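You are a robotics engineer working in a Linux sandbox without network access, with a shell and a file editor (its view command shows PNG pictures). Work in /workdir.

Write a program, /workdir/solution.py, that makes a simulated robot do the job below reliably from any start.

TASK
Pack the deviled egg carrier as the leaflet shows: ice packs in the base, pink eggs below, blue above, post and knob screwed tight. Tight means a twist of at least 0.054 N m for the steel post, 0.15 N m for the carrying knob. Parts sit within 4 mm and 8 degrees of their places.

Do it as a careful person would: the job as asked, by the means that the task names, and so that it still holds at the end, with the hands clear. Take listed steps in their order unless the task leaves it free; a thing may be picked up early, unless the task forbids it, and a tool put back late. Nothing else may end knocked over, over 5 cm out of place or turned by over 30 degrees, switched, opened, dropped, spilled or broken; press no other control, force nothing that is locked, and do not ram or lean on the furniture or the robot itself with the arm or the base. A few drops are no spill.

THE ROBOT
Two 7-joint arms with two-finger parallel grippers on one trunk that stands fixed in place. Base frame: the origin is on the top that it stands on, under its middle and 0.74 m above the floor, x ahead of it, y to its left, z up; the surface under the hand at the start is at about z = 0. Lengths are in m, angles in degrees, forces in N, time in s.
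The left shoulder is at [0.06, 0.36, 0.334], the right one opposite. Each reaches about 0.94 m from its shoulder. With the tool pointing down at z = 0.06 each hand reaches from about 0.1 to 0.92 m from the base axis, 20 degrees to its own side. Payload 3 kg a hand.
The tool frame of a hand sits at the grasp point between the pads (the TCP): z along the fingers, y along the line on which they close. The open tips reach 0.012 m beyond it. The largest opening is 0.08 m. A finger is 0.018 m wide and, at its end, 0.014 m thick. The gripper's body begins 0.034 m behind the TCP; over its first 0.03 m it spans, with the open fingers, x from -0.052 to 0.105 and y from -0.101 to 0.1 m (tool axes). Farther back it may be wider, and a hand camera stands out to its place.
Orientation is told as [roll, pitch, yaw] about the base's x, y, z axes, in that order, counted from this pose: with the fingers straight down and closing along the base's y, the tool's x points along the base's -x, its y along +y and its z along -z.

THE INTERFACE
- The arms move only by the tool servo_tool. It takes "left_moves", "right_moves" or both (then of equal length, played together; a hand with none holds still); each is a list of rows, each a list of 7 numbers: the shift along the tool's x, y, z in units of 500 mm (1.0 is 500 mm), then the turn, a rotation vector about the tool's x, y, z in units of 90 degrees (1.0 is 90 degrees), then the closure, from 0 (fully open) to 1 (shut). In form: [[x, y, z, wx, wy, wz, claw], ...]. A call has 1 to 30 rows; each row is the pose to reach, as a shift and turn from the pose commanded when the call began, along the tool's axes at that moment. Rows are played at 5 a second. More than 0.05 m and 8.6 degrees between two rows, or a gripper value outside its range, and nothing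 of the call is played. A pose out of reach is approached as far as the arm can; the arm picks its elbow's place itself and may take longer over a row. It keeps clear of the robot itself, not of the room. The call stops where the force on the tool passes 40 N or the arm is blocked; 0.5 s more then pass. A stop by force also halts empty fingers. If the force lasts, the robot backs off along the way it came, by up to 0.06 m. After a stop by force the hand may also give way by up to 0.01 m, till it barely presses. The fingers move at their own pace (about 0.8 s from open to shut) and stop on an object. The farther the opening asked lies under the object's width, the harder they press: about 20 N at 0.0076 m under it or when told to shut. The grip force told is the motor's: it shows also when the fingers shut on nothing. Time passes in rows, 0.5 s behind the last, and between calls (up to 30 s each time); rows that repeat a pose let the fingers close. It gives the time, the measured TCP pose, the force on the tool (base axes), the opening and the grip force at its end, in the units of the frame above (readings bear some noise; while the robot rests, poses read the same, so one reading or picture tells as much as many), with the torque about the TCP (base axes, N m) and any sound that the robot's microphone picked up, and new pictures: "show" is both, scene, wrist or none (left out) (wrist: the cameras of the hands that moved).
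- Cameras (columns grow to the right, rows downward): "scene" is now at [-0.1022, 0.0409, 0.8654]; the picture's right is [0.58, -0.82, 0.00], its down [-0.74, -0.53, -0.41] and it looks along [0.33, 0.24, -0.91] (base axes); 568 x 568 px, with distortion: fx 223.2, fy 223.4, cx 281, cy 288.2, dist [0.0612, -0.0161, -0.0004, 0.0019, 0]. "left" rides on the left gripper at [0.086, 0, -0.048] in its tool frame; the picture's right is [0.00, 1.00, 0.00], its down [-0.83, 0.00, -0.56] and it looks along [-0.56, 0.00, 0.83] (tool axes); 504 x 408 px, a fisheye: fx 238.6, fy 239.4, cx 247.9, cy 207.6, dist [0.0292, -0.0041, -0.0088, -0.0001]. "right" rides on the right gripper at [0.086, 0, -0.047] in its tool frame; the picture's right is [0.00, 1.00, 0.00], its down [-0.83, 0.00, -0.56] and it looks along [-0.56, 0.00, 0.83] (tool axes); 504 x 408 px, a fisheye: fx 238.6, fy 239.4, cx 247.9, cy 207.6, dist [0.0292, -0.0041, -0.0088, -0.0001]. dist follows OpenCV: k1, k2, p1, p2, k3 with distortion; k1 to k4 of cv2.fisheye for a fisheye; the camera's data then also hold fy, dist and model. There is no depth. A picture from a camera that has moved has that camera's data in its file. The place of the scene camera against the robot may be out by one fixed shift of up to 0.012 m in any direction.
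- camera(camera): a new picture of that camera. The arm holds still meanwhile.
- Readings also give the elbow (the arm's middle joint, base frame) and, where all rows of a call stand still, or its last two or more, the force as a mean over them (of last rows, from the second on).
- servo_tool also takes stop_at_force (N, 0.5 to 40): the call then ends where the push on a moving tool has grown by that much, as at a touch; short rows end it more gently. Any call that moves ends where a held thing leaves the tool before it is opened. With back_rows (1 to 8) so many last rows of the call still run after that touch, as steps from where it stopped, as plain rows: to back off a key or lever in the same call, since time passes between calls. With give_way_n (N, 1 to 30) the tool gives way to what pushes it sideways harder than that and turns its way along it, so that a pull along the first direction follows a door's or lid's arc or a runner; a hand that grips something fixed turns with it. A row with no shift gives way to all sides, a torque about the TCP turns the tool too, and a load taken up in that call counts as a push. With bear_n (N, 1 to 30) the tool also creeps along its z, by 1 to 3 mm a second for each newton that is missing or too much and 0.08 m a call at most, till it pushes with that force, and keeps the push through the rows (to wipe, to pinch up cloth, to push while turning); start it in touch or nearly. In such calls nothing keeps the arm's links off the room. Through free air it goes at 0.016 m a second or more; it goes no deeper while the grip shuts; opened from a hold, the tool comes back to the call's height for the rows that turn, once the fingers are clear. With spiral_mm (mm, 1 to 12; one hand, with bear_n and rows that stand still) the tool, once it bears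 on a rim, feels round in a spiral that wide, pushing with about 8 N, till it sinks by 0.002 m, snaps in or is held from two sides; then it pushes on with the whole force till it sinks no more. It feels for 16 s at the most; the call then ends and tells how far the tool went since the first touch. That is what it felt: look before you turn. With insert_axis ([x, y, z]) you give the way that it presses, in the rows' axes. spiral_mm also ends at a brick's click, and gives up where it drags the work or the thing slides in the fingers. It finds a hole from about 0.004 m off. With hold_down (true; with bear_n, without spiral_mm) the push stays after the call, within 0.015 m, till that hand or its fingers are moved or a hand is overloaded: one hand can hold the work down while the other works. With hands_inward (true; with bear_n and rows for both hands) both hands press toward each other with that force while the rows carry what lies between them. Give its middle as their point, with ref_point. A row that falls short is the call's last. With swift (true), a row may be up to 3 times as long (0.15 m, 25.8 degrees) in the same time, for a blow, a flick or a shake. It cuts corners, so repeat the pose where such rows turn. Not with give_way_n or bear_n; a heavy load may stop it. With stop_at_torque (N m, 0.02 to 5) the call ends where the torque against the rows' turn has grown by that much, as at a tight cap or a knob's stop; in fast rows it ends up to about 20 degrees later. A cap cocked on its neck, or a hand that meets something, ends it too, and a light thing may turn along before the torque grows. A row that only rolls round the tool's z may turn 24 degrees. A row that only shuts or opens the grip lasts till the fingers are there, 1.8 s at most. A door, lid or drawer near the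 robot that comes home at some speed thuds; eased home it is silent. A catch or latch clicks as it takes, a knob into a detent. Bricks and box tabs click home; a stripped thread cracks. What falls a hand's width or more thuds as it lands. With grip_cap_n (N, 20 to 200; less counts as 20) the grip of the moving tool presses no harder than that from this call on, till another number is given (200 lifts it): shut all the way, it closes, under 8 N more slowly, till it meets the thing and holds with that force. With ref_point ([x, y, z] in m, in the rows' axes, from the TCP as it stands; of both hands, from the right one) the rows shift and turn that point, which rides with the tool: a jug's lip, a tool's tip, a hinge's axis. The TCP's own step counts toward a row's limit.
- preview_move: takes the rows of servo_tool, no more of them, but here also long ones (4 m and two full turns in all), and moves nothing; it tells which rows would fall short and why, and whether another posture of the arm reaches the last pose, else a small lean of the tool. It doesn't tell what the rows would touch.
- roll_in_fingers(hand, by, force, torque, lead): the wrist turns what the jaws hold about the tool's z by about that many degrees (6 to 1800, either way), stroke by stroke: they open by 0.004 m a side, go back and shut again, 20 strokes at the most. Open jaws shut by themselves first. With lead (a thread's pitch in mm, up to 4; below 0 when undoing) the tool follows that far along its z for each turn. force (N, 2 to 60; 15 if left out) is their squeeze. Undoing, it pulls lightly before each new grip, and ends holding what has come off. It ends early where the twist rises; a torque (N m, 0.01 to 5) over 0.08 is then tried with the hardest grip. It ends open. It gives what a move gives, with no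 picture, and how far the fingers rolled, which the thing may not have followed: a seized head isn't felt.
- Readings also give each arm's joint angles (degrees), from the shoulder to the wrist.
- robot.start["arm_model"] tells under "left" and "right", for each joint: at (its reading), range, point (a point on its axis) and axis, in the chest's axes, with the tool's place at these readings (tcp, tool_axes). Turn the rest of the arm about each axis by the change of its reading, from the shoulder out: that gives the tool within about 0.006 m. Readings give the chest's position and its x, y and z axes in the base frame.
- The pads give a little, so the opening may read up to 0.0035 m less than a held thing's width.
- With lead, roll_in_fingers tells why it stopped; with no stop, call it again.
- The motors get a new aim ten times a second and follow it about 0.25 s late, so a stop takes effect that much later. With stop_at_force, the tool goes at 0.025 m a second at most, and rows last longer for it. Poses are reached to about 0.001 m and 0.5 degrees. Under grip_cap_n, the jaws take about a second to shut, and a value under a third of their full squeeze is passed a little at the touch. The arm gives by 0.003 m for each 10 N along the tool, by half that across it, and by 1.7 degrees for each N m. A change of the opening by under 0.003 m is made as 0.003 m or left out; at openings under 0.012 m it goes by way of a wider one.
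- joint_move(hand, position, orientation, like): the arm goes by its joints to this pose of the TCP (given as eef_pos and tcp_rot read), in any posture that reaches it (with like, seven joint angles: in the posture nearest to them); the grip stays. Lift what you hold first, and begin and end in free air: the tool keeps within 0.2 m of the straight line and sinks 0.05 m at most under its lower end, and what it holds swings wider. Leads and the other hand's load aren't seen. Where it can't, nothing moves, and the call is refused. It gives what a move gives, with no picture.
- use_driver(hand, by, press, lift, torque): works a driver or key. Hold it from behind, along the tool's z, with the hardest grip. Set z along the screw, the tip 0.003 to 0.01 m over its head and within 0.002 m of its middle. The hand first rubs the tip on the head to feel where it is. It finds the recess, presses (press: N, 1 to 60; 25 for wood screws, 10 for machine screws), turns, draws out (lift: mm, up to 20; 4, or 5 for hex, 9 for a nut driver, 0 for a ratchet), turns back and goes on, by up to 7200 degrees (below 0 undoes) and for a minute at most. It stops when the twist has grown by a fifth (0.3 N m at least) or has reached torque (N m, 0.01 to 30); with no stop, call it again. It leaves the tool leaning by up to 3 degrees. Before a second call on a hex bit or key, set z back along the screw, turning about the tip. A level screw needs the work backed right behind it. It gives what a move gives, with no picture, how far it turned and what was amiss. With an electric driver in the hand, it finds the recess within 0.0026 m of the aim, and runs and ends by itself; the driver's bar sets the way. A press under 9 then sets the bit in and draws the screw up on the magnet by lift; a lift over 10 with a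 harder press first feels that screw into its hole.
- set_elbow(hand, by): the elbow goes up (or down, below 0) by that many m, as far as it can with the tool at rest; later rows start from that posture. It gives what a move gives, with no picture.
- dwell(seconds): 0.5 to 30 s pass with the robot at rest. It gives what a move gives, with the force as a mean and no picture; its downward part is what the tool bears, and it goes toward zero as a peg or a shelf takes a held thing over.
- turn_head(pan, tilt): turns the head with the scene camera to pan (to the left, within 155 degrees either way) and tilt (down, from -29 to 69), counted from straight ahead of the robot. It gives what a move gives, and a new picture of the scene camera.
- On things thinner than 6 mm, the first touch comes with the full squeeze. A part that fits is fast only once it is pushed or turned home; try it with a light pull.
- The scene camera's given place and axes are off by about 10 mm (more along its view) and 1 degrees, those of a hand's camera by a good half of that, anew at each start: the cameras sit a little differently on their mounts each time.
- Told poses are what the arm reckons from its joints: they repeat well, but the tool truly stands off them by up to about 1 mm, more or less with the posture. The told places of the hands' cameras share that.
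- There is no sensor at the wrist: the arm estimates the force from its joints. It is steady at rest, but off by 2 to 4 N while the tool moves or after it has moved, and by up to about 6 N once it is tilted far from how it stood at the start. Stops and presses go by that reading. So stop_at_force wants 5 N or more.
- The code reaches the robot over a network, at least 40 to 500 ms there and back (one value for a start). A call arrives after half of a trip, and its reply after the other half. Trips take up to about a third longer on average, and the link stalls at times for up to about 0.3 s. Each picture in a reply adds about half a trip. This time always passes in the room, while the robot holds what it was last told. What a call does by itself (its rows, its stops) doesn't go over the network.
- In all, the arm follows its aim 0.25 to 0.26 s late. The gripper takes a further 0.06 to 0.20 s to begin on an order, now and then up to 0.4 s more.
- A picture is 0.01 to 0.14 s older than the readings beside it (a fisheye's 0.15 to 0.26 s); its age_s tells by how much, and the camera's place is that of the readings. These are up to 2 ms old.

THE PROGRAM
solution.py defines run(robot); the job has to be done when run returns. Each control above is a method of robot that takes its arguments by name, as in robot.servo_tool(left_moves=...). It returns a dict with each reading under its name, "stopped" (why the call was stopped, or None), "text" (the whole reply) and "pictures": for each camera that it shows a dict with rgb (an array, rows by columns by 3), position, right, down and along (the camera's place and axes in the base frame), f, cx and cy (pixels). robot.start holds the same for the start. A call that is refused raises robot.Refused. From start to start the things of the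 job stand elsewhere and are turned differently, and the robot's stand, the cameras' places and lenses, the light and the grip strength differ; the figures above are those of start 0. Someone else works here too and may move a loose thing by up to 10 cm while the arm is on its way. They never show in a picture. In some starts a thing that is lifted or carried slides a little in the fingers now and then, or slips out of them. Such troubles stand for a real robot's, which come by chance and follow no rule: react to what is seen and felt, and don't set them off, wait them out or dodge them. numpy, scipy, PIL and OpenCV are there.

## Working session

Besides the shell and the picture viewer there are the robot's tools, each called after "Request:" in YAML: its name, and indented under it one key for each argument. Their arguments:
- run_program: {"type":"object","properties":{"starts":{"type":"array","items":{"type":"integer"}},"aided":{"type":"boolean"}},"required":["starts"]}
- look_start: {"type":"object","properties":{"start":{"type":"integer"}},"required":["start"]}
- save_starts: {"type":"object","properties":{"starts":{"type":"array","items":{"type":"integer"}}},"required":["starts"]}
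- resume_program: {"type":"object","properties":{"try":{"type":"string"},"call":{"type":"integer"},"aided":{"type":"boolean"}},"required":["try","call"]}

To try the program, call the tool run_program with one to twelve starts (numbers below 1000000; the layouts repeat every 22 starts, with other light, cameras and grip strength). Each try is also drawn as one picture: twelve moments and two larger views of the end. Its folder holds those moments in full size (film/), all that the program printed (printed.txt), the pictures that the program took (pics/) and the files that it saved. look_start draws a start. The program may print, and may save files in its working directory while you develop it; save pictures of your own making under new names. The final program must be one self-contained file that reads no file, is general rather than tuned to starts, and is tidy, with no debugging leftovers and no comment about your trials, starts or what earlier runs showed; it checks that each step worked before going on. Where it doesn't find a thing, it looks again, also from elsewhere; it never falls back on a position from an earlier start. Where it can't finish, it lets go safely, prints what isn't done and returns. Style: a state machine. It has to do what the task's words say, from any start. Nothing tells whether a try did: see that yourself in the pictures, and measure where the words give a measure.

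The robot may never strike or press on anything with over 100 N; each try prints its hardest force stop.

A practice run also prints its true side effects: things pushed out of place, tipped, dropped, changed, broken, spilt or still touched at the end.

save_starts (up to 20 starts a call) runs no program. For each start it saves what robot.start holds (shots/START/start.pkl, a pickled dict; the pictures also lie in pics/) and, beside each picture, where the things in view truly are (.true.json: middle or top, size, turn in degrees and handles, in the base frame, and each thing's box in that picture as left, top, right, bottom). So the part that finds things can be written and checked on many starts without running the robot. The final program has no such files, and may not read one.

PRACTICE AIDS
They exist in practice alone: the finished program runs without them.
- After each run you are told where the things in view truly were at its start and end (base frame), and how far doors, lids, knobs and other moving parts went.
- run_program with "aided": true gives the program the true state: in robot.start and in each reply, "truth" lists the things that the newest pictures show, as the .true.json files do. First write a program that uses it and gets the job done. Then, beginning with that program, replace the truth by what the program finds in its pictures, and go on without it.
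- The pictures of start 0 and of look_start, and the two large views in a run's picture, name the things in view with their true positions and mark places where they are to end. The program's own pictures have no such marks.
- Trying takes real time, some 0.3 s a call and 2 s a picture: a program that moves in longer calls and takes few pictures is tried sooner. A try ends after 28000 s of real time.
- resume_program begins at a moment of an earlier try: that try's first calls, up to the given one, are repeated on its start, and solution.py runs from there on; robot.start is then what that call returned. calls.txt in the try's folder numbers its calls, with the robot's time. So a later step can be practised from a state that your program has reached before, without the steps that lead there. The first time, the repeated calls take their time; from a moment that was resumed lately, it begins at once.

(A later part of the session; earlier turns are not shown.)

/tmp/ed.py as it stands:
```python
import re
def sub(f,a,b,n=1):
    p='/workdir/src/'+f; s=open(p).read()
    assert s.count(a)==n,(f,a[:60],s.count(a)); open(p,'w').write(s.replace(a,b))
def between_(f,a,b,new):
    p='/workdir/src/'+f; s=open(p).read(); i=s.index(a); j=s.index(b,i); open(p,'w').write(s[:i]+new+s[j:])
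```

```bash
cd /workdir && cat dev/q15.py dev/q14.py dev/t_top.py dev/ed.py; cat dev/rec.py
```

```text
def spill(p, share):
    """Carries the held thing some share of the way to its goal and lets it fall while moving."""
    rig, plan = p.rig, p.plan; hand = plan.hand
    way = p.loaded_space().low_route(rig.joints(hand), plan.put.raised)
    track = np.vstack([np.linspace(a, b, 30) for a, b in zip([rig.joints(hand)] + way, way)]); tools = tool_at(hand, track)
    run = np.append(0, np.cumsum(np.linalg.norm(np.diff(tools[:, :3, 3], axis=0), axis=1)))
    at = lambda s: int(min(np.searchsorted(run, s), len(run) - 1)); s = share * min(run[-1], .2)
    if at(s - .03) > 0: rig.swing(hand, track[at(s - .03)])
    first = rig.rows(hand, [tools[at(s)]], .025); both = rig.rows(hand, [tools[at(s)], tools[at(s + .04)], tools[at(s + .04)]], .025)
    for r in both[max(len(first) - 1, 0):]: r[6] = 1 - (plan.grip.width + .012) / .08
    rig.call('servo_tool', **{hand + '_moves': both[:30]}); rig.asked[hand] = plan.grip.width + .012
    return tools[at(s)]

def drop(p, kind, height, dice, share=None):
    joints = lambda: {h: p.rig.joints(h) for h in HANDS}
    for thing in p.table.lying(kind):
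        if getattr(thing, 'dropped', 0): continue
        goal = Goal([p.table.base.frame @ pose(z=height) @ t for t in like_turns(kind)], .03)
        for _ in range(3):
            p.plan, p.step = p.planner.direct(thing, goal, p.planner.takes(thing), joints()), None
            if p.plan is None: break
            try:
                if p.take() != p.put: continue
                hand = p.plan.hand; at = spill(p, share or dice.uniform(.25, .9)); p.taken_at = None
            except Trouble as t:
                p.say('trouble ' + str(t)); p.draw_back(); break
            T = [t for t in p.rig.call('camera', camera='scene').get('truth', []) + p.rig.call('camera', camera=hand).get('truth', []) if kind.name.split()[-1] in t['name']]
            t = min(T, key=lambda t: np.hypot(*(np.array(t['centre'][:2]) - at[:2, 3]))) if T else None
            p.say(f"trouble DROP {kind.name} z{at[2,3]:.3f} " + (f"{np.round(t['centre'],3)} tilt {t['tilt']}" if t else ''))
            thing.dropped = 1
            if t: thing.frame = pose(*t['centre'][:2], 0, t['yaw'])
            return thing

def probe(p):
    dice = np.random.default_rng(int(sum(p.rig.state['pictures']['left']['rgb'][100, :, 0].astype(int))))
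    p.get_bearings(); p.survey(); fallen = []
    for kind, height in ((KNOB, .135), (POST, .05), (PINK, .06), (BLUE, .09), (PACK, .04), (PACK, .04)):
        fallen.append(drop(p, kind, height, dice))
    p.look_round()
    for thing in fallen[:2]:
        if thing:
            p.circle(min(HANDS, key=lambda h: unease(h, thing.frame[:3, 3])), thing.frame, 0, .18, 2)

def spill(p, share):
    """Carries the held thing some share of the way to its goal and lets it fall while moving."""
    rig, plan = p.rig, p.plan; hand = plan.hand
    way = p.loaded_space().route(rig.joints(hand), plan.put.raised, tries=500)
    track = np.vstack([np.linspace(a, b, 30) for a, b in zip([rig.joints(hand)] + way, way)]); tools = tool_at(hand, track)
    run = np.append(0, np.cumsum(np.linalg.norm(np.diff(tools[:, :3, 3], axis=0), axis=1)))
    at = lambda s: int(min(np.searchsorted(run, s), len(run) - 1)); s = share * min(run[-1], .2)
    if at(s - .03) > 0: rig.swing(hand, track[at(s - .03)])
    first = rig.rows(hand, [tools[at(s)]], .025); both = rig.rows(hand, [tools[at(s)], tools[at(s + .04)], tools[at(s + .04)]], .025)
    for r in both[max(len(first) - 1, 0):]: r[6] = 1 - (plan.grip.width + .012) / .08
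    rig.call('servo_tool', **{hand + '_moves': both[:30]}); rig.asked[hand] = plan.grip.width + .012
    return tools[at(s)]

def probe(p):
    dice = np.random.default_rng(int(sum(p.rig.state['pictures']['left']['rgb'][100, :, 0].astype(int)))); put = p.put
    def put_():
        kind = p.plan.thing.kind
        if kind in FAULTS and (p.step or kind is BASE) and p.loaded_space().route(p.rig.joints(p.plan.hand), p.plan.put.raised):
            FAULTS.remove(kind); hand = p.plan.hand; at = spill(p, dice.uniform(.3, 1)); p.rig.set_opening(hand, 0.); p.taken_at = None
            T = [t for t in p.rig.call('camera', camera='scene').get('truth', []) + p.rig.call('camera', camera=hand).get('truth', []) if kind.name.split()[0] in t['name']]
            t = min(T, key=lambda t: np.hypot(*(np.array(t['centre'][:2]) - at[:2, 3]))) if T else None
            raise Trouble(f"DROP {kind.name} " + (f"{((np.linalg.inv(p.table.base.frame) @ np.r_[t['centre'], 1])[:3] * 1000).round()} tilt {t['tilt']}" if t else ''))
        return put()
    put_.__name__ = 'put'; p.put = put_
    p.run()
import sys,time; sys.path.insert(0,'/workdir/dev')
from t_look import *
from t_route import table_of
for d in sorted(glob.glob('/workdir/runs/054*')):
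    R=Run(os.path.basename(d)); g,T,close=final(R); V=[R.view(i) for i in g]; t0=time.process_time()
    tb=Table(find_walls(V)); tb.mishandled={KNOB,PACK,PINK,BLUE}; miss=take_stock(V,tb)
    print(d[-7:],'missing',[k.name for k in miss],f'{time.process_time()-t0:.0f}s')
    pickle.dump(([(x.kind.name,x.frame) for x in tb.loose],tb.base.frame,tb.walls,tb.stands,tb.clutter),open(d+'/table.pkl','wb'))
    for x in tb.loose:
        if x.kind not in (KNOB,PACK,PINK,BLUE): continue
        c=(x.frame@(0,0,height(x.kind)/2,1))[:3]; t=min([t for t in T if KINDS.get(t['name']) is x.kind],key=lambda t:np.linalg.norm(t['centre']-c)); tilt=np.degrees(np.arccos(x.frame[2,2]))
        if t['tilt']>15 or tilt>15 or np.linalg.norm(t['centre']-c)>.004: print(f"   {x.kind.name:8s} true tilt {t['tilt']:3d} found {tilt:4.0f} err {((c-t['centre'])*1000).round()}")
def sub(p,a,b):
    p='/workdir/src/'+p; s=open(p).read(); assert s.count(a)==1,(p,s.count(a),a); open(p,'w').write(s.replace(a,b))
def swap(p,start,end,new):
    p='/workdir/src/'+p; s=open(p).read(); a=s.index(start); b=s.index(end,a) if end else len(s); open(p,'w').write(s[:a]+new+s[b:])


class Recorder:
    """Development only: logs every call and reply, and every close fit."""
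    def __init__(self, robot):
        import time
        self.r, self.start, self.Refused, self.log, self.t0, self.clock = robot, robot.start, robot.Refused, [('start', {}, robot.start)], time.time(), time.time
        self.fits, self.notes, self.marks = [], [], []
        if not all(h in (robot.start.get('pictures') or {}) for h in HANDS):
            pictures = {h: self.camera(camera=h)['pictures'][h] for h in HANDS}
            self.start = dict(self.dwell(seconds=.5), pictures=pictures); self.log[0] = ('start', {}, self.start)
    def __getattr__(self, name):
        def call(**k):
            try:
                reply = getattr(self.r, name)(**k)
            except self.Refused as e:
                self.log.append((name, k, str(e))); self.notes.append((len(self.log) - 1, 'refused ' + str(e)[:150])); raise
            self.log.append((name, k, reply)); return reply
        return call
    def save(self, rig):
        import pickle, time, resource
        cams = {n: (c.fix, c.wood) for n, c in rig.cameras.items()}
        pickle.dump(self.log, open('log.pkl', 'wb')); pickle.dump(dict(fits=self.fits, notes=self.notes, cams=cams, marks=self.marks), open('dev.pkl', 'wb'))
        open('notes.txt', 'w').write('\n'.join(f'{i:4d} {n}' for i, n in self.notes) + '\n')
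        print('calls', len(self.log), 'real', round(self.clock() - self.t0), 'cpu', round(time.process_time()), 'MB', resource.getrusage(resource.RUSAGE_SELF).ru_maxrss // 1024)


def snapshot(packer):
    t = packer.table; plain = lambda things: [dict(vars(x), kind=x.kind.name, frame=x.frame.tolist()) for x in things]
    return dict(walls=t.walls.tolist(), stands=np.array(t.stands).tolist(), clutter=np.array(t.clutter).tolist(), loose=plain(t.loose), stack=plain(t.stack),
                parked={h: j.tolist() for h, j in packer.parked.items()}, cams={n: (c.fix.tolist(), None if c.wood is None else c.wood.tolist()) for n, c in packer.rig.cameras.items()})


def restore(packer, s):
    kinds = {k.name: k for k in (BASE, PACK, TRAY, PINK, BLUE, POST, COVER, KNOB, BLOCK, BOARD)}
    made = lambda things: [Thing(**{k: v for k, v in dict(x, kind=kinds[x['kind']], frame=np.array(x['frame'])).items() if k in Thing.__dataclass_fields__}) for x in things]
    t = packer.table = Table(np.array(s['walls'])); t.stands, t.clutter, t.loose, t.stack = s['stands'], s['clutter'], made(s['loose']), made(s['stack'])
    packer.tuned = True; packer.parked.update({h: np.array(j) for h, j in s['parked'].items()}); packer.planner = Planner(t, packer.parked)
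    for n, (fix, wood) in s['cams'].items(): packer.rig.cameras[n].fix, packer.rig.cameras[n].wood = np.array(fix), None if wood is None else np.array(wood)


def run(robot):
    import sys, traceback
    rec = Recorder(robot); packer = Packer(rec); G = globals(); plain = G['sighted']; look = packer.rig.look
    def looked(name):
        view = look(name); view.index = len(rec.log) - 1; return view
    def logged(thing, views, table, *a, **k):
        out = plain(thing, views, table, *a, **k)
        f = sys._getframe(1); f = f.f_back if f.f_code.co_name == 'look_for' else f
        rec.fits.append(dict(state=f.f_code.co_name, step=len(table.stack), held=packer.taken_at is not None and packer.plan.thing is thing, kind=thing.kind.name, guess=thing.frame.copy(), views=[getattr(v, 'index', None) for v in views], args=a, kw=k, out=out,
                             others=[(t.kind.name, t.frame.copy()) for t in table.things([thing])]))
        return out
    def say(words):
        rec.notes.append((len(rec.log) - 1, f'{packer.rig.state["time"]:5.0f} s  {words}'))
        if words.startswith(('trouble', 'not ', 'the carrier')): print(rec.notes[-1][1][:110])
    sat = G['sits']
    def sits_(thing, step, table, strict):
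        out = sat(thing, step, table, strict); off = np.linalg.inv(nearest_seat(thing, step, table)) @ thing.frame
        if sys._getframe(1).f_code.co_name == 'check': say(f'   off by {(off[:3, 3] * 1000).round(1)} mm, turned {wrapped(yaw_of(off), 180):.1f}, tilted {tilt_of(off):.1f} {out}')
        return out
    G['sits'] = sits_
    chosen = G['next_move']
    def moved(planner, joints):
        p, step = chosen(planner, joints)
        if p: say(f'PLAN {p.hand} {p.thing.kind.name} at {p.thing.frame[:3, 3].round(3)} lean {tilt_of(p.take.tool):.0f} width {p.grip.width:.3f} cost {p.cost:.1f} ' + ('' if step else f'to {p.put.tool[:2, 3].round(3)}'))
        return p, step
    choose = packer.choose
    def choose_():
        rec.marks.append((packer.rig.state['time'], snapshot(packer)))
        if len(packer.table.stack) >= G.get('STOP_AT', 99): return None
        return choose()
    choose_.__name__ = 'choose'
    packer.rig.look, G['sighted'], packer.say, G['next_move'], packer.choose = looked, logged, say, moved, choose_
    if 'RESUME' in G:
        restore(packer, G['RESUME']); packer.get_bearings = choose_
    try:
        G['probe'](packer) if 'probe' in G else packer.run()
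    except Exception:
        rec.notes.append((len(rec.log) - 1, traceback.format_exc())); print(traceback.format_exc()[-600:])
    finally:
        rec.save(packer.rig)
```

```bash
cd /workdir && cat src/e_find.py src/f_rig.py
```

```text
# ---------------------------------------------------------------------------------------------------------------------
# Finding things in pictures
# ---------------------------------------------------------------------------------------------------------------------

CELL = .003
EDGE_WEIGHT = .5
BARE = .55
PLAIN = .04
STAND_WIDTH = .42
STAND_SLOPE = 1.4
CLUTTER_HEIGHT = .08
SPREAD = .55

# How far a pose may be off: metres along the thing's x, y, z and radians about them.
FLAT = np.array([.02, .02, .0005, 1e-4, 1e-4, .5])
FREE = np.array([.02, .02, .01, .3, .3, .5])
# An egg lies flat, or leans to either side on an edge.
EGG_LEANS = [pose(z=.016, roll=roll) @ pose(z=-.016) for roll in (0, 30, -30)]


def outline(view, points, count=64):
    """Points spread round the outline of a convex piece as a view sees it, and the outward direction in the picture."""
    ways = points - view.place
    axes = np.linalg.svd(ways.mean(0)[None])[2]
    seen = ways @ axes.T
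    flat = seen[:, 1:] / np.abs(seen[:, :1]).clip(1e-3)
    ring = cv2.convexHull(np.float32(flat * 1000), returnPoints=False)[:, 0]
    corners = points[np.append(ring, ring[0])]
    unit = (corners - view.place) / np.linalg.norm(corners - view.place, axis=1, keepdims=True)
    run = np.append(0, np.cumsum(np.linalg.norm(np.diff(unit, axis=0), axis=1))) * view.focal[0]
    stops = np.linspace(0, run[-1], int(np.clip(run[-1] / 3, 10, count)), endpoint=False)
    behind, here, ahead = (np.column_stack([np.interp(stops + by, run[:-1], column, period=run[-1])
                                            for column in corners[:-1].T]) for by in (-1, 0, 1))
    along = view.project(ahead) - view.project(behind)
    outward = along[:, ::-1] * (1, -1) / np.linalg.norm(along, axis=1, keepdims=True).clip(1e-9)
    return here, outward * np.sign((outward * (view.project(here) - view.project(points.mean(0)))).sum())


def edges(view, image, points, outward, reach):
    """Across each outline point, the offset in pixels at which a look ends (NaN if nowhere), and if it is in view."""
    offsets = np.arange(-reach - 3, reach + 3.1, .5)
    pixels = view.project(points)[:, None] + offsets[:, None] * outward[:, None]
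    values, seen = view.sample(image, None, pixels)
    seen = seen[:, np.abs(offsets) < 3.1].all(1)
    drop = np.minimum(values[:, :-12], values[:, 3:-9]) - np.maximum(values[:, 9:-3], values[:, 12:])
    slope = values[:, 5:-7] - values[:, 7:-5]
    best = np.argmax((drop.clip(None, .8) + .5 * slope.clip(0, 1)) * np.exp(-.5 * (offsets[6:-6] / reach) ** 2), axis=1)
    rows = np.arange(len(points))
    colours = view.sample(view.rgb, None, pixels)[0].astype(float)
    change = np.linalg.norm(colours[:, 2:] - colours[:, :-2], axis=-1)
    window = best[:, None] + np.arange(1, 10)
    weights = change[rows[:, None], window] ** 3 + 1e-9
    found = (offsets[window + 1] * weights).sum(1) / weights.sum(1)
    return np.where(seen & (drop[rows, best] > .3), found, np.nan), seen


def nudged(frame, by):
    step = np.eye(4)
    step[:3, :3], step[:3, 3] = cv2.Rodrigues(by[3:])[0], by[:3]
    return frame @ step


def marks_of(pieces, frame, views, reach, hidden=None):
    """The edges that lie near a thing's outlines, view by view; and how many outline points are in view.

    Pieces of the same look show no edge where they overlap.
    """
    marks, in_view = [], 0
    for view, (corners, look, roughness) in itertools.product(views, pieces):
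        points, outward = outline(view, carried(frame, corners))
        offsets, seen = edges(view, view.likeness(look), points, outward, reach)
        if hidden is not None:
            seen &= ~hidden(view, points)
        for other in [piece[0] for piece in pieces if piece[1] == look and piece[0] is not corners]:
            hull = cv2.convexHull(np.float32(view.project(carried(frame, other))))
            seen &= [cv2.pointPolygonTest(hull, pixel, True) < -.5 for pixel in view.project(points).tolist()]
        used = seen & ~np.isnan(offsets)
        in_view += int(seen.sum())
        slack = np.hypot(1, roughness * view.focal[0] / np.linalg.norm(points.mean(0) - view.place))
        aims, outward = ((view.project(points) * outward).sum(1) + offsets) / slack, outward / slack
        marks.append((view, carried(np.linalg.inv(frame), points[used]), outward[used], aims[used]))
    return marks, in_view


def misses(marks, frame):
    """By how many pixels a thing's outlines miss those edges if it has a given pose."""
    return np.concatenate([(view.project(carried(frame, own)) * outward).sum(1) - aims
                           for view, own, outward, aims in marks] + [[]])


def fit(pieces, guess, views, doubt, reaches=(8, 5, 3, 2), hidden=None):
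    """Moves a guessed pose till its outlines lie on the edges in the pictures.

    Gives the pose, the share of the outline in view that agrees with it, and how many outline points were in view.
    """
    by = np.zeros(6)
    for reach in reaches:
        marks, in_view = marks_of(pieces, nudged(guess, by), views, reach, hidden)
        miss = misses(marks, nudged(guess, by))
        slopes = np.column_stack([(misses(marks, nudged(guess, by + step)) - miss) / 1e-5 for step in np.eye(6) * 1e-5])
        step = np.zeros(6)
        for tolerance in np.geomspace(reach, reach / 4, 5):
            weighted = slopes.T / (1 + ((miss + slopes @ step) / tolerance) ** 2) ** 2 / 4
            step = -np.linalg.solve(weighted @ slopes + np.diag(doubt ** -2), weighted @ miss + by / doubt ** 2)
        by = by + step
    frame = nudged(guess, by)
    return frame, float((np.abs(misses(marks, frame)) < 1.2).sum() / max(in_view, 1)), in_view


def shared_details(views):
    """For details that two views show: the numbers of both views, and the sight lines in their cameras' axes."""
    sift = cv2.SIFT_create(nfeatures=1200, contrastThreshold=.012, enable_precise_upscale=True)
    details, pairs = [], []
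    for view in views:
        grey = cv2.normalize(view.tint[..., 2].clip(2.5, None), None, 0, 255, cv2.NORM_MINMAX, cv2.CV_8U)
        points, codes = sift.detectAndCompute(grey, cv2.erode(view.clear, np.ones((7, 7))))
        details.append((view.sight(cv2.KeyPoint_convert(points)), codes, np.array([point.size for point in points])))
    for a, b in itertools.combinations(range(len(views)), 2):
        for best, second in cv2.BFMatcher().knnMatch(details[a][1], details[b][1], k=2):
            if best.distance < .75 * second.distance and details[a][2][best.queryIdx] < 9:
                pairs.append((a, b, *details[a][0][best.queryIdx], *details[b][0][best.trainIdx]))
    return np.array(pairs).reshape(-1, 8)


def calibrate(views, pairs, things=()):
    """Finds how the hand cameras truly sit: so that the sight lines to shared details meet.

    That leaves their height open. It is settled by things that stand on the table, whose places are refined as well.
    """
    cameras = list({view.camera: None for view in views})
    a, b = pairs[:, :2].T.astype(int)

    def unpacked(values):
        fixes, slips = values[:6 * len(cameras)].reshape(-1, 6), values[6 * len(cameras):].reshape(-1, 3)
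        for view in views:
            view.camera.fix = fixes[cameras.index(view.camera)]
            view.aim()
        return [level(thing.frame, 0.) @ pose(x, y, 0, 1000 * turn) for thing, (x, y, turn) in zip(things, slips)]

    def all_misses(values):
        frames = unpacked(values)
        places, axes = np.array([view.place for view in views]), np.array([view.axes for view in views])
        first, second = np.einsum('nij,nj->ni', axes[a], pairs[:, 2:5]), np.einsum('nij,nj->ni', axes[b], pairs[:, 5:])
        span = places[b] - places[a]
        scale = np.sqrt((np.cross(first, span) ** 2 + np.cross(second, span) ** 2).sum(1) + 1e-12)
        return np.concatenate([(np.cross(first, second) * span).sum(1) / scale * views[0].focal[0], values * 10]
                              + [EDGE_WEIGHT * misses(each, frame) for each, frame in zip(marks, frames)])

    values = np.concatenate([camera.fix for camera in cameras] + [np.zeros(3 * len(things))])
    for tolerance in (1, .5, .3) if things else (4, 2, 1, .5, .3):
        marks = [marks_of(thing.kind.outlines[:1], frame, views_of(views, frame, 12), 1.5 + 2 * tolerance)[0]
                 for thing, frame in zip(things, unpacked(values))]
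        values = least_squares(all_misses, values, loss='cauchy', f_scale=tolerance, x_scale=.01, ftol=1e-4).x
    for thing, frame in zip(things, unpacked(values)):
        thing.frame = frame


def views_of(views, frame, count=6):
    """The nearest views that have a place in clear sight."""
    point = frame[None, :3, 3] + (0, 0, .01)
    views = [view for view in views if view.sample(view.clear, point)[1][0]]
    return sorted(views, key=lambda view: np.linalg.norm(view.place - point))[:count]


def from_above(views, look, xs, ys, height):
    """How like a look each cell of a level plane is, as a mean over the views; and whether any view sees it."""
    grid = table_grid(xs, ys, height)
    total, weight = np.zeros((2, len(xs), len(ys)), np.float32)
    for view in views:
        values, seen = view.sample(view.likeness(look), grid)
        if look == 'pale':
            on_wood = seen * view.sample(view.likeness('wood yolk'), grid)[0]
            usual = cv2.blur(values * on_wood, (99, 99)) / (cv2.blur(on_wood, (99, 99)) + 1e-6)
            values = ((values - usual) * on_wood).clip(-.5, 1.2)
        nearness = seen * ((view.place[2] - height) / ((grid - view.place) ** 2).sum(-1)) ** 2
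        total += values * nearness
        weight += nearness
    return total / (weight + 1e-9), weight > 0


def candidates(kind, views, xs, ys, count, floor=0.):
    """The likeliest poses of a kind of thing that lies at some height, by how well its mark fits the views from above."""
    height, half_x, half_y, corner, band, look = kind.mark
    image, seen = from_above(views, look, xs, ys, floor + height)
    span = np.arange(-(size := int((np.hypot(half_x, half_y) + .02) / CELL)), size + 1) * CELL
    yaws = np.arange(0, 360 / kind.turns, 10 if half_x > .03 else 22.5) if kind.turns and corner < half_x else [0.]
    scores = []
    for yaw in yaws:
        rim = plan_distance(table_grid(span, span), np.array(box(pose(yaw=yaw), half_x, half_y, 0, corner)))[0]
        inside, around = (rim < 0) & (rim > -band), (rim > .003) & (rim < .016)
        scores.append(cv2.filter2D(image, -1, inside / inside.sum() - around / around.sum()))
    best, score = np.argmax(scores, 0), np.max(scores, 0) * seen
    found = []
    while len(found) < count and score.max() > .22:
        i, j = np.unravel_index(np.argmax(score), score.shape)
        found.append((pose(xs[i], ys[j], floor, yaws[best[i, j]]), score[i, j]))
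        cv2.circle(score, (int(j), int(i)), int(max(1.6 * half_y, .03) / CELL), 0, -1)
    return found


def pin_down(kind, guess, views, doubt):
    """A thing's pose from a rough place, with its turn still open; and how well the pictures agree."""
    views = views_of(views, guess)
    if not views:
        return guess, 0.
    round_mark = kind.mark[3] == kind.mark[1]
    yaws = [0] if kind.turns != 2 or kind in (PACK, BOARD) else np.arange(0, 180, 22.5) if round_mark else (0, 90)
    best = guess, 0.
    for lean in EGG_LEANS if kind in EGGS else [SAME]:
        if best[1] < .6:
            trials = [fit(kind.outlines, guess @ pose(yaw=yaw) @ lean, views[:4], doubt, (7, 5, 3)) for yaw in yaws]
            best = max([best] + trials, key=lambda trial: trial[1])
    return fit(kind.outlines, best[0], views, doubt, (5, 3, 2, 2))[:2]


def wrong_side_up(kind, frame, views):
    """Whether the pattern that a part has on one face shows better on the opposite face of a pose."""
    def pattern(frame):
        line, side = SIGNS[kind]
        points, ripples = carried(frame, line), []
        for view in views:
            way = view.place - points.mean(0)
            if side * way @ frame[:3, 2] > .3 * np.linalg.norm(way):
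                shade = view.sample(view.tint, points)[0][:, 2]
                ripples.append(np.std(shade - cv2.blur(shade[None], (11, 1))[0]))
        return np.median(ripples) if ripples else PLAIN
    return kind in SIGNS and pattern(frame @ pose(z=kind.tiers[0][2], pitch=180)) > pattern(frame)


def pin_toppled(fall, guess, views):
    """The pose of a part that lies toppled in one way, and how well the pictures agree. It shows one colour only."""
    kind, rest, doubt = fall.kind, fall.rest(), FREE * (1, 1, 1, .3, .3, 1)
    rest = shifted(rest, -rest[:3] @ (0, 0, kind.tiers[0][2] / 2, 1) * (1, 1, 0))
    pieces = [(carried(rest, points), look, roughness) for points, look, roughness in fall.outlines]
    yaws = np.array([0, 180]) + fall.across if kind is PACK else range(0, 360, 30) if fall.tilt < 180 else [0]
    trials = [fit(pieces, guess @ pose(yaw=yaw), views[:4], doubt, (7, 5, 3)) for yaw in yaws]
    rough = max(trials, key=lambda trial: trial[1] - wrong_side_up(kind, trial[0] @ rest, views) / 3)[0]
    frame, agreement, _ = fit(pieces, rough, views, doubt, (5, 3, 2, 2))
    middle = carried(frame, np.array([[0, 0, .02]]))
    plain = np.median([view.sample(view.likeness(pieces[0][1]), middle)[0] for view in views]) > .6
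    return frame @ rest, agreement * plain


def freedom(kind):
    """The doubt for a thing that may lean. Outlines hardly tell an ice pack's roll, or any tilt of the knob."""
    return FREE * (1, 1, 1, .1 if kind in (PACK, KNOB) else 1, .1 if kind is KNOB else 1, 1)


def pin_dropped(kind, guess, views):
    """The pose of a part that may lean or, if that fits clearly better, lie toppled; and how well it agrees."""
    near = views_of(views, guess)
    trials = [pin_down(kind, guess, views, freedom(kind))]
    trials += [pin_toppled(fall, guess, near) for fall in FALLS if fall.kind is kind and near]
    return max(trials, key=lambda trial: trial[1] - toppled(trial[0]) / 10 - wrong_side_up(kind, trial[0], near) / 3)


def find(kind, views, xs, ys, count, taken, base=None):
    """Up to count things of a kind that lie on the table outside the boxes that are taken, the surest first.

    The job's things lie together, so a likeness far from the carrier's base counts for less.
    """
    found = []
    for guess, score in candidates(kind, views, xs, ys, count + 8):
        others = np.array(taken + [each for _, frame in found for each in boxes_of(kind, frame)])
        if plan_distance(guess[:3, 3], others)[0].min() > .004:
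            frame, agreement = pin_down(kind, guess, views, FREE if kind in EGGS else FLAT)
            agreement -= max(apart(frame, base.frame) - SPREAD, 0) if base else 0
            if agreement > .45 and apart(frame, guess) < .015:
                found.append((agreement + score / 3, frame))
    return [frame for _, frame in sorted(found, key=lambda each: -each[0])[:count]]


def find_stands(views, walls):
    """The leaflets' sloping stands along the back wall, as wedges."""
    xs, ys = np.arange(walls[0] - .25, walls[0] - .06, CELL), np.arange(-.9, walls[1] - .01, CELL)
    wood = from_above(views, 'wood', xs, ys, 0.)[0]
    covered = np.percentile(wood[xs > walls[0] - .185], 85, axis=0) < BARE
    covered = np.concatenate([[0], cv2.medianBlur(np.uint8(covered)[None], 9)[0], [0]])
    stands = []
    for first, last in np.flatnonzero(np.diff(covered)).reshape(-1, 2):
        if (last - first) * CELL > STAND_WIDTH / 2:
            bare = wood[xs < walls[0] - .13, max(first, last - int(STAND_WIDTH / CELL)):last] > BARE
            feet = xs[np.argmax(np.cumsum(bare - .3, 0), 0)]
            depth = walls[0] - (np.median(feet[feet > xs[0]]) if (feet > xs[0]).any() else xs[0])
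            stands.append(box(pose(walls[0] - depth / 2, ys[last - 3] - STAND_WIDTH / 2), depth / 2,
                              STAND_WIDTH / 2 + .008, STAND_SLOPE * depth / 2, slope=STAND_SLOPE))
    return stands


def find_clutter(views, walls, known):
    """Tiles that cover whatever else stands on the table or is not seen. By the back wall, that may be a stand."""
    xs, ys = np.arange(.09, walls[0] - .04, .01), np.arange(-.7, walls[1] - .03, .01)
    from_known = plan_distance(table_grid(xs, ys)[:, :, None], np.array(known))[0].min(-1)
    filled = (from_above(views, 'wood', xs, ys, 0.)[0] < BARE) & (from_known > .015)
    filled = cv2.morphologyEx(np.uint8(filled), cv2.MORPH_OPEN, np.ones((3, 3)))
    tiles = filled[:len(xs) // 3 * 3, :len(ys) // 3 * 3].reshape(len(xs) // 3, 3, -1, 3).sum((1, 3))
    tops = (STAND_SLOPE * (xs[:, None] - walls[0] + .23) * (from_known > .1)).clip(CLUTTER_HEIGHT)
    return [box(pose(xs[i], ys[j]), .022, .022, tops[i, j], .01) for i, j in np.argwhere(tiles > 1) * 3 + 1]


# ---------------------------------------------------------------------------------------------------------------------
# The robot's controls
# ---------------------------------------------------------------------------------------------------------------------

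FULL_OPENING = .08
TOUCH = 7.
LIGHT_GRIP = .35
LEFT_THE_TOOL = 'left the tool'


class Trouble(Exception):
    """A step did not go as planned."""


class Setback(Trouble):
    """Trouble that leaves no doubt about where the things are."""


class Rig:
    """The robot's controls in terms of poses, and its latest readings."""

    def __init__(self, robot):
        self.robot, self.state = robot, dict(robot.start)
        self.cameras = {name: Camera() for name in HANDS + ('scene',)}
        self.asked = {hand: self.opening(hand) for hand in HANDS}
        self.mounts = {}
        for hand in HANDS:
            picture, frame = robot.start['pictures'][hand], np.eye(4)
            frame[:3] = np.array([picture[key] for key in ('right', 'down', 'along', 'position')]).T
            self.mounts[hand] = np.linalg.inv(self.tool(hand)) @ frame

    def call(self, name, **arguments):
        try:
            reply = getattr(self.robot, name)(**arguments)
        except self.robot.Refused as refusal:
            raise Setback(f'{name} was refused: {refusal}') from refusal
        self.state.update(reply)
        return reply

    def tool(self, hand):
        roll, pitch, yaw = self.state[hand + '_tcp_rot']
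        return pose(*self.state[hand + '_eef_pos'], yaw, pitch, roll) @ DOWN

    def joints(self, hand):
        return np.array(self.state[hand + '_joint angles'], float)

    def opening(self, hand):
        return float(self.state[hand + '_gripper_width'])

    def grip_force(self, hand):
        return float(self.state[hand + '_grip_force'])

    def pinching(self, hand):
        """Whether the fingers press on something. A light grip shows only in some of the readings."""
        for _ in range(6):
            if self.grip_force(hand) >= LIGHT_GRIP:
                return self.opening(hand) > .005
            self.call('dwell', seconds=.5)
        return False

    def move(self, hand, name, arguments):
        """Makes a move, and takes it up again if a light grip was mistaken for a lost one. Tells why it was stopped."""
        for _ in range(5):
            stopped = self.call(name, **arguments())['stopped']
            if not (stopped and LEFT_THE_TOOL in stopped and self.pinching(hand)):
                break
        return stopped

    def view_of(self, name, picture):
        parts = [TRUNK_BALLS]
        for hand in HANDS:
            if hand == name:
                parts += [arm_balls(hand, link_frames(hand, self.joints(hand)), (0, 1, 2, 3)),
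                          placed_balls(self.tool(hand), finger_balls(self.opening(hand))) - (0, 0, 0, .005)]
            else:
                parts.append(whole_arm(hand, self.joints(hand)))
        return View(picture, self.cameras[name], np.vstack(parts) + (0, 0, 0, .008))

    def look(self, name):
        return self.view_of(name, self.call('camera', camera=name)['pictures'][name])

    def aim(self, hand, target, heading, lean, distance):
        """The tool pose at which the hand's camera looks at a point."""
        tool = pose(yaw=heading) @ DOWN @ pose(pitch=lean)
        return shifted(tool, target - (tool @ self.mounts[hand] @ (0, 0, distance, 1))[:3])

    def swing(self, hand, goal, splits=3):
        """Goes straight in joint space, in pieces so short that the arm has no cause to seek a way of its own."""
        start = self.joints(hand)
        track = tool_at(hand, np.linspace(start, goal, 13))[:, :3, 3]
        bow = np.linalg.norm(track - np.linspace(track[0], track[-1], 13), axis=1).max()
        if not splits or (bow < .12 and track[:, 2].min() > track[[0, -1], 2].min() - .03):
            tool = tool_at(hand, goal) @ DOWN
            angles = Rotation.from_matrix(tool[:3, :3]).as_euler('xyz', True)
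            try:
                stopped = self.move(hand, 'joint_move', lambda: dict(
                    hand=hand, position=tool[:3, 3].tolist(), orientation=angles.tolist(), like=goal.tolist()))
            except Setback:
                if not splits:
                    raise
            else:
                if stopped:
                    raise Trouble(f'the {hand} arm was stopped on its way: {stopped}')
                return
        self.swing(hand, (start + goal) / 2, splits - 1)
        self.swing(hand, goal, splits - 1)

    def glide(self, hand, tool):
        """Goes a short way through free air, if it can in the posture that the arm has."""
        joints = nearest_posture(hand, tool, self.joints(hand), 45)
        if joints is not None:
            with contextlib.suppress(Setback):
                return self.swing(hand, joints, splits=0)
        self.slide(hand, [tool], stop_at_force=2 * TOUCH)

    def rows(self, hand, goals, step):
        start = last = self.tool(hand)
        rows = []
        for goal, length in zip(goals, np.broadcast_to(step, len(goals))):
            count = int(max(np.linalg.norm((goal - last)[:3, 3]) / length, turn_between(last, goal) / 7)) + 1
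            for move in np.linalg.inv(start) @ between(last, goal, np.arange(1, count + 1) / count):
                turn = Rotation.from_matrix(move[:3, :3]).as_rotvec()
                rows.append([*(move[:3, 3] / .5).tolist(), *(turn * 2 / np.pi).tolist(),
                             1 - self.asked[hand] / FULL_OPENING])
            last = goal
        return rows

    def slide(self, hand, goals, step=.015, **options):
        """Moves the tool straight from pose to pose, in rows of some length. Tells why it was stopped, if it was."""
        return self.move(hand, 'servo_tool', lambda: {hand + '_moves': self.rows(hand, goals, step), **options})

    def set_opening(self, hand, opening, **options):
        self.asked[hand] = float(np.clip(opening, 0, FULL_OPENING))
        self.call('servo_tool', **{hand + '_moves': self.rows(hand, [self.tool(hand)], 1.)}, **options)
```

```bash
cd /workdir && cat src/c_view.py; cat dev/t_route.py dev/resume.py; ls runs | tail -20
```

```text
# ---------------------------------------------------------------------------------------------------------------------
# Pictures
# ---------------------------------------------------------------------------------------------------------------------

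# Each material's range of tints, as log(red / green) and log(blue / green) counted from the table's wood.
TINTS = {'wood': ((.02, .06), (-.1, -.38)), 'white': ((-.27, .37), (-.24, .2)), 'teal': ((-.62, .35), (-2.5, .2)),
         'navy': ((-.68, .95), (-1., 1.2)), 'blue': ((-.48, .48), (-.68, .68)), 'pink': ((.04, .47), (.3, .56)),
         'yolk': ((-.07, -.6), (0, -1.5)), 'red': ((.6, -.1), (2., .2)), 'green': ((-.7, -.4), (-1.8, -.5))}
SHADES = {'pale': 3, 'dark': -2}


class Camera:
    """What is learnt about one camera: how it truly sits on its mount, and how it renders the table's wood."""

    def __init__(self):
        self.fix = np.zeros(6)
        self.wood = None


class View:
    """One picture with its geometry. Pixels that show the robot itself or the lens's border are masked out."""

    def __init__(self, picture, camera, robot_balls):
        self.camera = camera
        self.rgb = np.asarray(picture['rgb'])
        self.told_place = np.array(picture['position'], float)
        axes = np.array([picture['right'], picture['down'], picture['along']], float).T
        self.told_axes = Rotation.from_matrix(axes).as_matrix()
        self.focal = np.array([picture['f'], picture['fy']])
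        self.centre = np.array([picture['cx'], picture['cy']])
        self.dist = np.array(picture['dist'], float)
        self.fisheye = picture['model'] == 'fisheye'
        self.aim()
        self.clear = self.clear_pixels(robot_balls)
        red, green, blue = cv2.split(np.log(cv2.GaussianBlur(self.rgb.astype(np.float32), (0, 0), .7) + 3))
        self.tint = np.dstack([red - green, blue - green, (red + green + blue) / 3])

    @cached_property
    def shares(self):
        """For each material, how likely each pixel is to show it."""
        tints, weights = self.tint[..., :2] - self.camera.wood[:2].astype(np.float32), []
        for start, end in np.float32(list(TINTS.values())):
            along = ((tints - start) @ (end - start) / ((end - start) ** 2).sum()).clip(0, 1)
            miss = ((tints - start - along[..., None] * (end - start)) ** 2).sum(-1)
            weights.append(1 / (miss + .003) ** 2)
        return dict(zip(TINTS, np.uint8(255 * (weights / np.sum(weights, 0)))))

    def likeness(self, look):
        """An image that is about 1 higher on surfaces of that look than beside them."""
        if look == 'cool':
            return ((np.float32(self.camera.wood[0] - .06) - self.tint[..., 0]) / .2).clip(0, 1)
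        if look in SHADES:
            return SHADES[look] * self.tint[..., 2]
        return sum(self.shares[name] / np.float32(255) for name in look.split())

    def aim(self):
        self.place = self.told_place + self.told_axes @ self.camera.fix[:3]
        self.axes = self.told_axes @ cv2.Rodrigues(self.camera.fix[3:])[0]

    def project(self, points):
        seen, k = (points - self.place) @ self.axes, self.dist
        if self.fisheye:
            radius = np.hypot(seen[..., 0], seen[..., 1]) + 1e-12
            angle = np.arctan2(radius, seen[..., 2])
            bent = angle * np.polyval([*k[3::-1], 1], np.minimum(angle, 1.3) ** 2)
            return seen[..., :2] * (bent / radius)[..., None] * self.focal + self.centre
        flat = seen[..., :2] / np.maximum(seen[..., 2:], 1e-3)
        square = (flat ** 2).sum(-1, keepdims=True)
        bent = flat * np.polyval([k[4], k[1], k[0], 1], np.minimum(square, 3.5))
        return (bent + 2 * flat * (flat @ k[[3, 2]])[..., None] + square * k[[3, 2]]) * self.focal + self.centre

    def sight(self, pixels):
        """Directions of a hand camera's pixels, in the camera's own axes."""
        flat = (pixels - self.centre) / self.focal
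        bent = np.linalg.norm(flat, axis=-1, keepdims=True) + 1e-12
        angle = bent
        for _ in range(6):
            angle = bent / np.polyval([*self.dist[3::-1], 1], angle ** 2)
        return np.concatenate([flat * np.sin(angle) / bent, np.cos(angle)], -1)

    def clear_pixels(self, robot_balls):
        clear = np.full(self.rgb.shape[:2], 0 if self.fisheye else 1, np.uint8)
        if self.fisheye:
            cv2.circle(clear, tuple(int(v) for v in self.centre), int(1.08 * self.focal[0]), 1, -1)
            clear[int(self.centre[1] + .58 * self.focal[1]):] = 0
        clear[:2] = clear[-2:] = clear[:, :2] = clear[:, -2:] = 0
        turns = np.linspace(0, 2 * np.pi, 12, endpoint=False)
        for *middle, radius in robot_balls:
            way = np.array(middle) - self.place
            if way @ self.axes[:, 2] > radius / 2 and np.linalg.norm(way) > 1.5 * radius:
                across = np.linalg.svd(way[None])[2][1:]
                rim = middle + 1.1 * radius * np.column_stack([np.cos(turns), np.sin(turns)]) @ across
                cv2.fillPoly(clear, [self.project(rim).clip(-3000, 3000).round().astype(np.int32)], 0)
        return clear

    def sample(self, image, points, pixels=None):
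        """An image's values where points are seen, and whether they are in clear view."""
        pixels = self.project(points) if pixels is None else pixels
        grid = pixels.reshape(len(pixels), -1, 2).clip(-9, 3000).astype(np.float32)
        values = cv2.remap(image, grid, None, cv2.INTER_LINEAR).reshape(pixels.shape[:-1] + image.shape[2:])
        return values, cv2.remap(self.clear, grid, None, cv2.INTER_NEAREST).reshape(pixels.shape[:-1]) > 0


def table_grid(xs, ys, height=0.):
    return np.stack([*np.meshgrid(xs, ys, indexing='ij'), np.full((len(xs), len(ys)), height)], -1)


def learn_wood(views):
    """Notes for each camera the tint of the table, which is the reddest of the large surfaces that it sees."""
    grid = table_grid(np.arange(.05, .7, .01), np.arange(-.4, .9, .01))
    for camera in {view.camera for view in views}:
        samples = [view.sample(view.tint, grid) for view in views if view.camera is camera]
        tints = np.vstack([tint[seen] for tint, seen in samples] + [np.zeros((1, 3))])
        low, high = np.percentile(tints[:, 0], (65, 90))
        camera.wood = np.median(tints[(tints[:, 0] >= low) & (tints[:, 0] <= high)], 0)


def find_walls(views):
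    """The x of the back wall and the y of the left wall: the lines at which the table's wood ends. None if unseen."""
    lines = np.arange(0, 1.1, .003), np.arange(-.6, 1.4, .003)
    support = [np.zeros(len(line)) for line in lines]
    for view in views:
        tint, seen = view.sample(view.tint, table_grid(*lines))
        red = cv2.blur(tint[..., 0] - view.camera.wood[0], (3, 3))
        for axis in (0, 1):
            inner, outer = np.roll(red, 3, axis), np.roll(red, -3, axis)
            wood = seen & (np.abs(red) < .09)
            ends = np.roll(wood, 3, axis) & np.roll(wood, 8, axis) & np.roll(seen, -3, axis) & (inner - outer > .08)
            beyond = np.roll(wood, -12, axis)
            support[axis] += ((inner - outer).clip(0, .2) / .2 * ends - 2 * beyond).sum(1 - axis)
    support = [np.convolve(counts, np.ones(3) / 3, 'same') for counts in support]
    if min(counts.max() for counts in support) < 12:
        return None
    return np.array([line[np.argmax(counts)] for line, counts in zip(lines, support)])
import sys,time; sys.path.insert(0,'/workdir/dev')
from fits import *
import fits
def table_of(s):
    made=lambda things:[Thing(KIND[x['kind']],np.array(x['frame']),x['home']) for x in things]
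    t=Table(np.array(s['walls'])); t.stands,t.clutter,t.loose,t.stack=s['stands'],s['clutter'],made(s['loose']),made(s['stack'])
    return t,Planner(t,{h:np.array(j) for h,j in s['parked'].items()})
if __name__=='__main__':
    cache='/workdir/dev/routes.pkl'
    if not os.path.exists(cache):
        cases=[]
        for d in sorted(glob.glob('/workdir/runs/053*'))+sorted(glob.glob('/workdir/runs/052*'))[:4]:
            seen=set()
            for tt,s in pickle.load(open(d+'/dev.pkl','rb'))['marks']:
                t,P=table_of(s)
                if not next_step(t) or len(t.stack) in seen: continue
                if any(sits(x,next_step(t),t,True) for x in t.lying(next_step(t).kind)): continue
                seen.add(len(t.stack))
                plan,step=next_move(P,P.parked)
                if plan and plan.grip.width: cases.append((s,plan.hand,t.things().index(plan.thing),plan.grip.tool,plan.grip.width,plan.take.raised,plan.put.raised))
        pickle.dump(cases,open(cache,'wb'))
    rows=[]; t0=time.process_time()
    for s,hand,i,tool,width,a,b in pickle.load(open(cache,'rb')):
        t,P=table_of(s); thing=t.things()[i]
        way=P.loaded_space(hand,thing,np.linalg.inv(tool),width).low_route(a,b)
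        if way is None: print('none'); continue
        track=[a]+way; T=tool_at(hand,np.vstack([np.linspace(p,q,20) for p,q in zip(track,track[1:])]))[:,:3,3]; run=np.linalg.norm(np.diff(T,axis=0),axis=1)
        rows.append((thing.kind.name,T[:,2].max()-max(T[0,2],T[-1,2]),(T[1:,2]*run).sum()/run.sum()-T[0,2],run.sum(),len(way)))
    print('cpu',time.process_time()-t0)
    for kind in sorted({r[0] for r in rows}):
        a=np.array([r[1:] for r in rows if r[0]==kind]); print(f'{kind:9s} n{len(a):3d} excess',np.percentile(a[:,0],(50,80,95)).round(3),'mean',np.percentile(a[:,1],(50,80,95)).round(3),'len',np.percentile(a[:,2],(50,80,95)).round(2),'stops',a[:,3].mean().round(1))
"""resume.py RUN TIME [STOP_AT] [probe file]: builds a solution that goes on from the last choose at or before that sim time."""
import sys,pickle,glob,os
d=sorted(glob.glob(f'/workdir/runs/*{sys.argv[1]}'))[-1]
t,s=[m for m in pickle.load(open(d+'/dev.pkl','rb'))['marks'] if m[0]<=float(sys.argv[2])+1][-1]
call=min((abs(float(l.split()[1])-t),-int(l.split()[0])) for l in open(d+'/calls.txt'))
os.system('/workdir/build.sh >/dev/null')
with open('/workdir/solution.py','a') as f:
    f.write(f'\nRESUME = {s!r}\n')
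    if len(sys.argv)>3: f.write(f'STOP_AT = {sys.argv[3]}\n')
    if len(sys.argv)>4: f.write(open(sys.argv[4]).read())
print('try',os.path.basename(d),'call',-call[1],'time',t,'stack',len(s['stack']))
052_start557
052_start586
052_start613
052_start641
053_start660
053_start683
053_start706
053_start731
053_start756
053_start783
053_start809
053_start832
054_start0
054_start1
054_start10
054_start15
054_start16
054_start4
054_start6
054_start9
```

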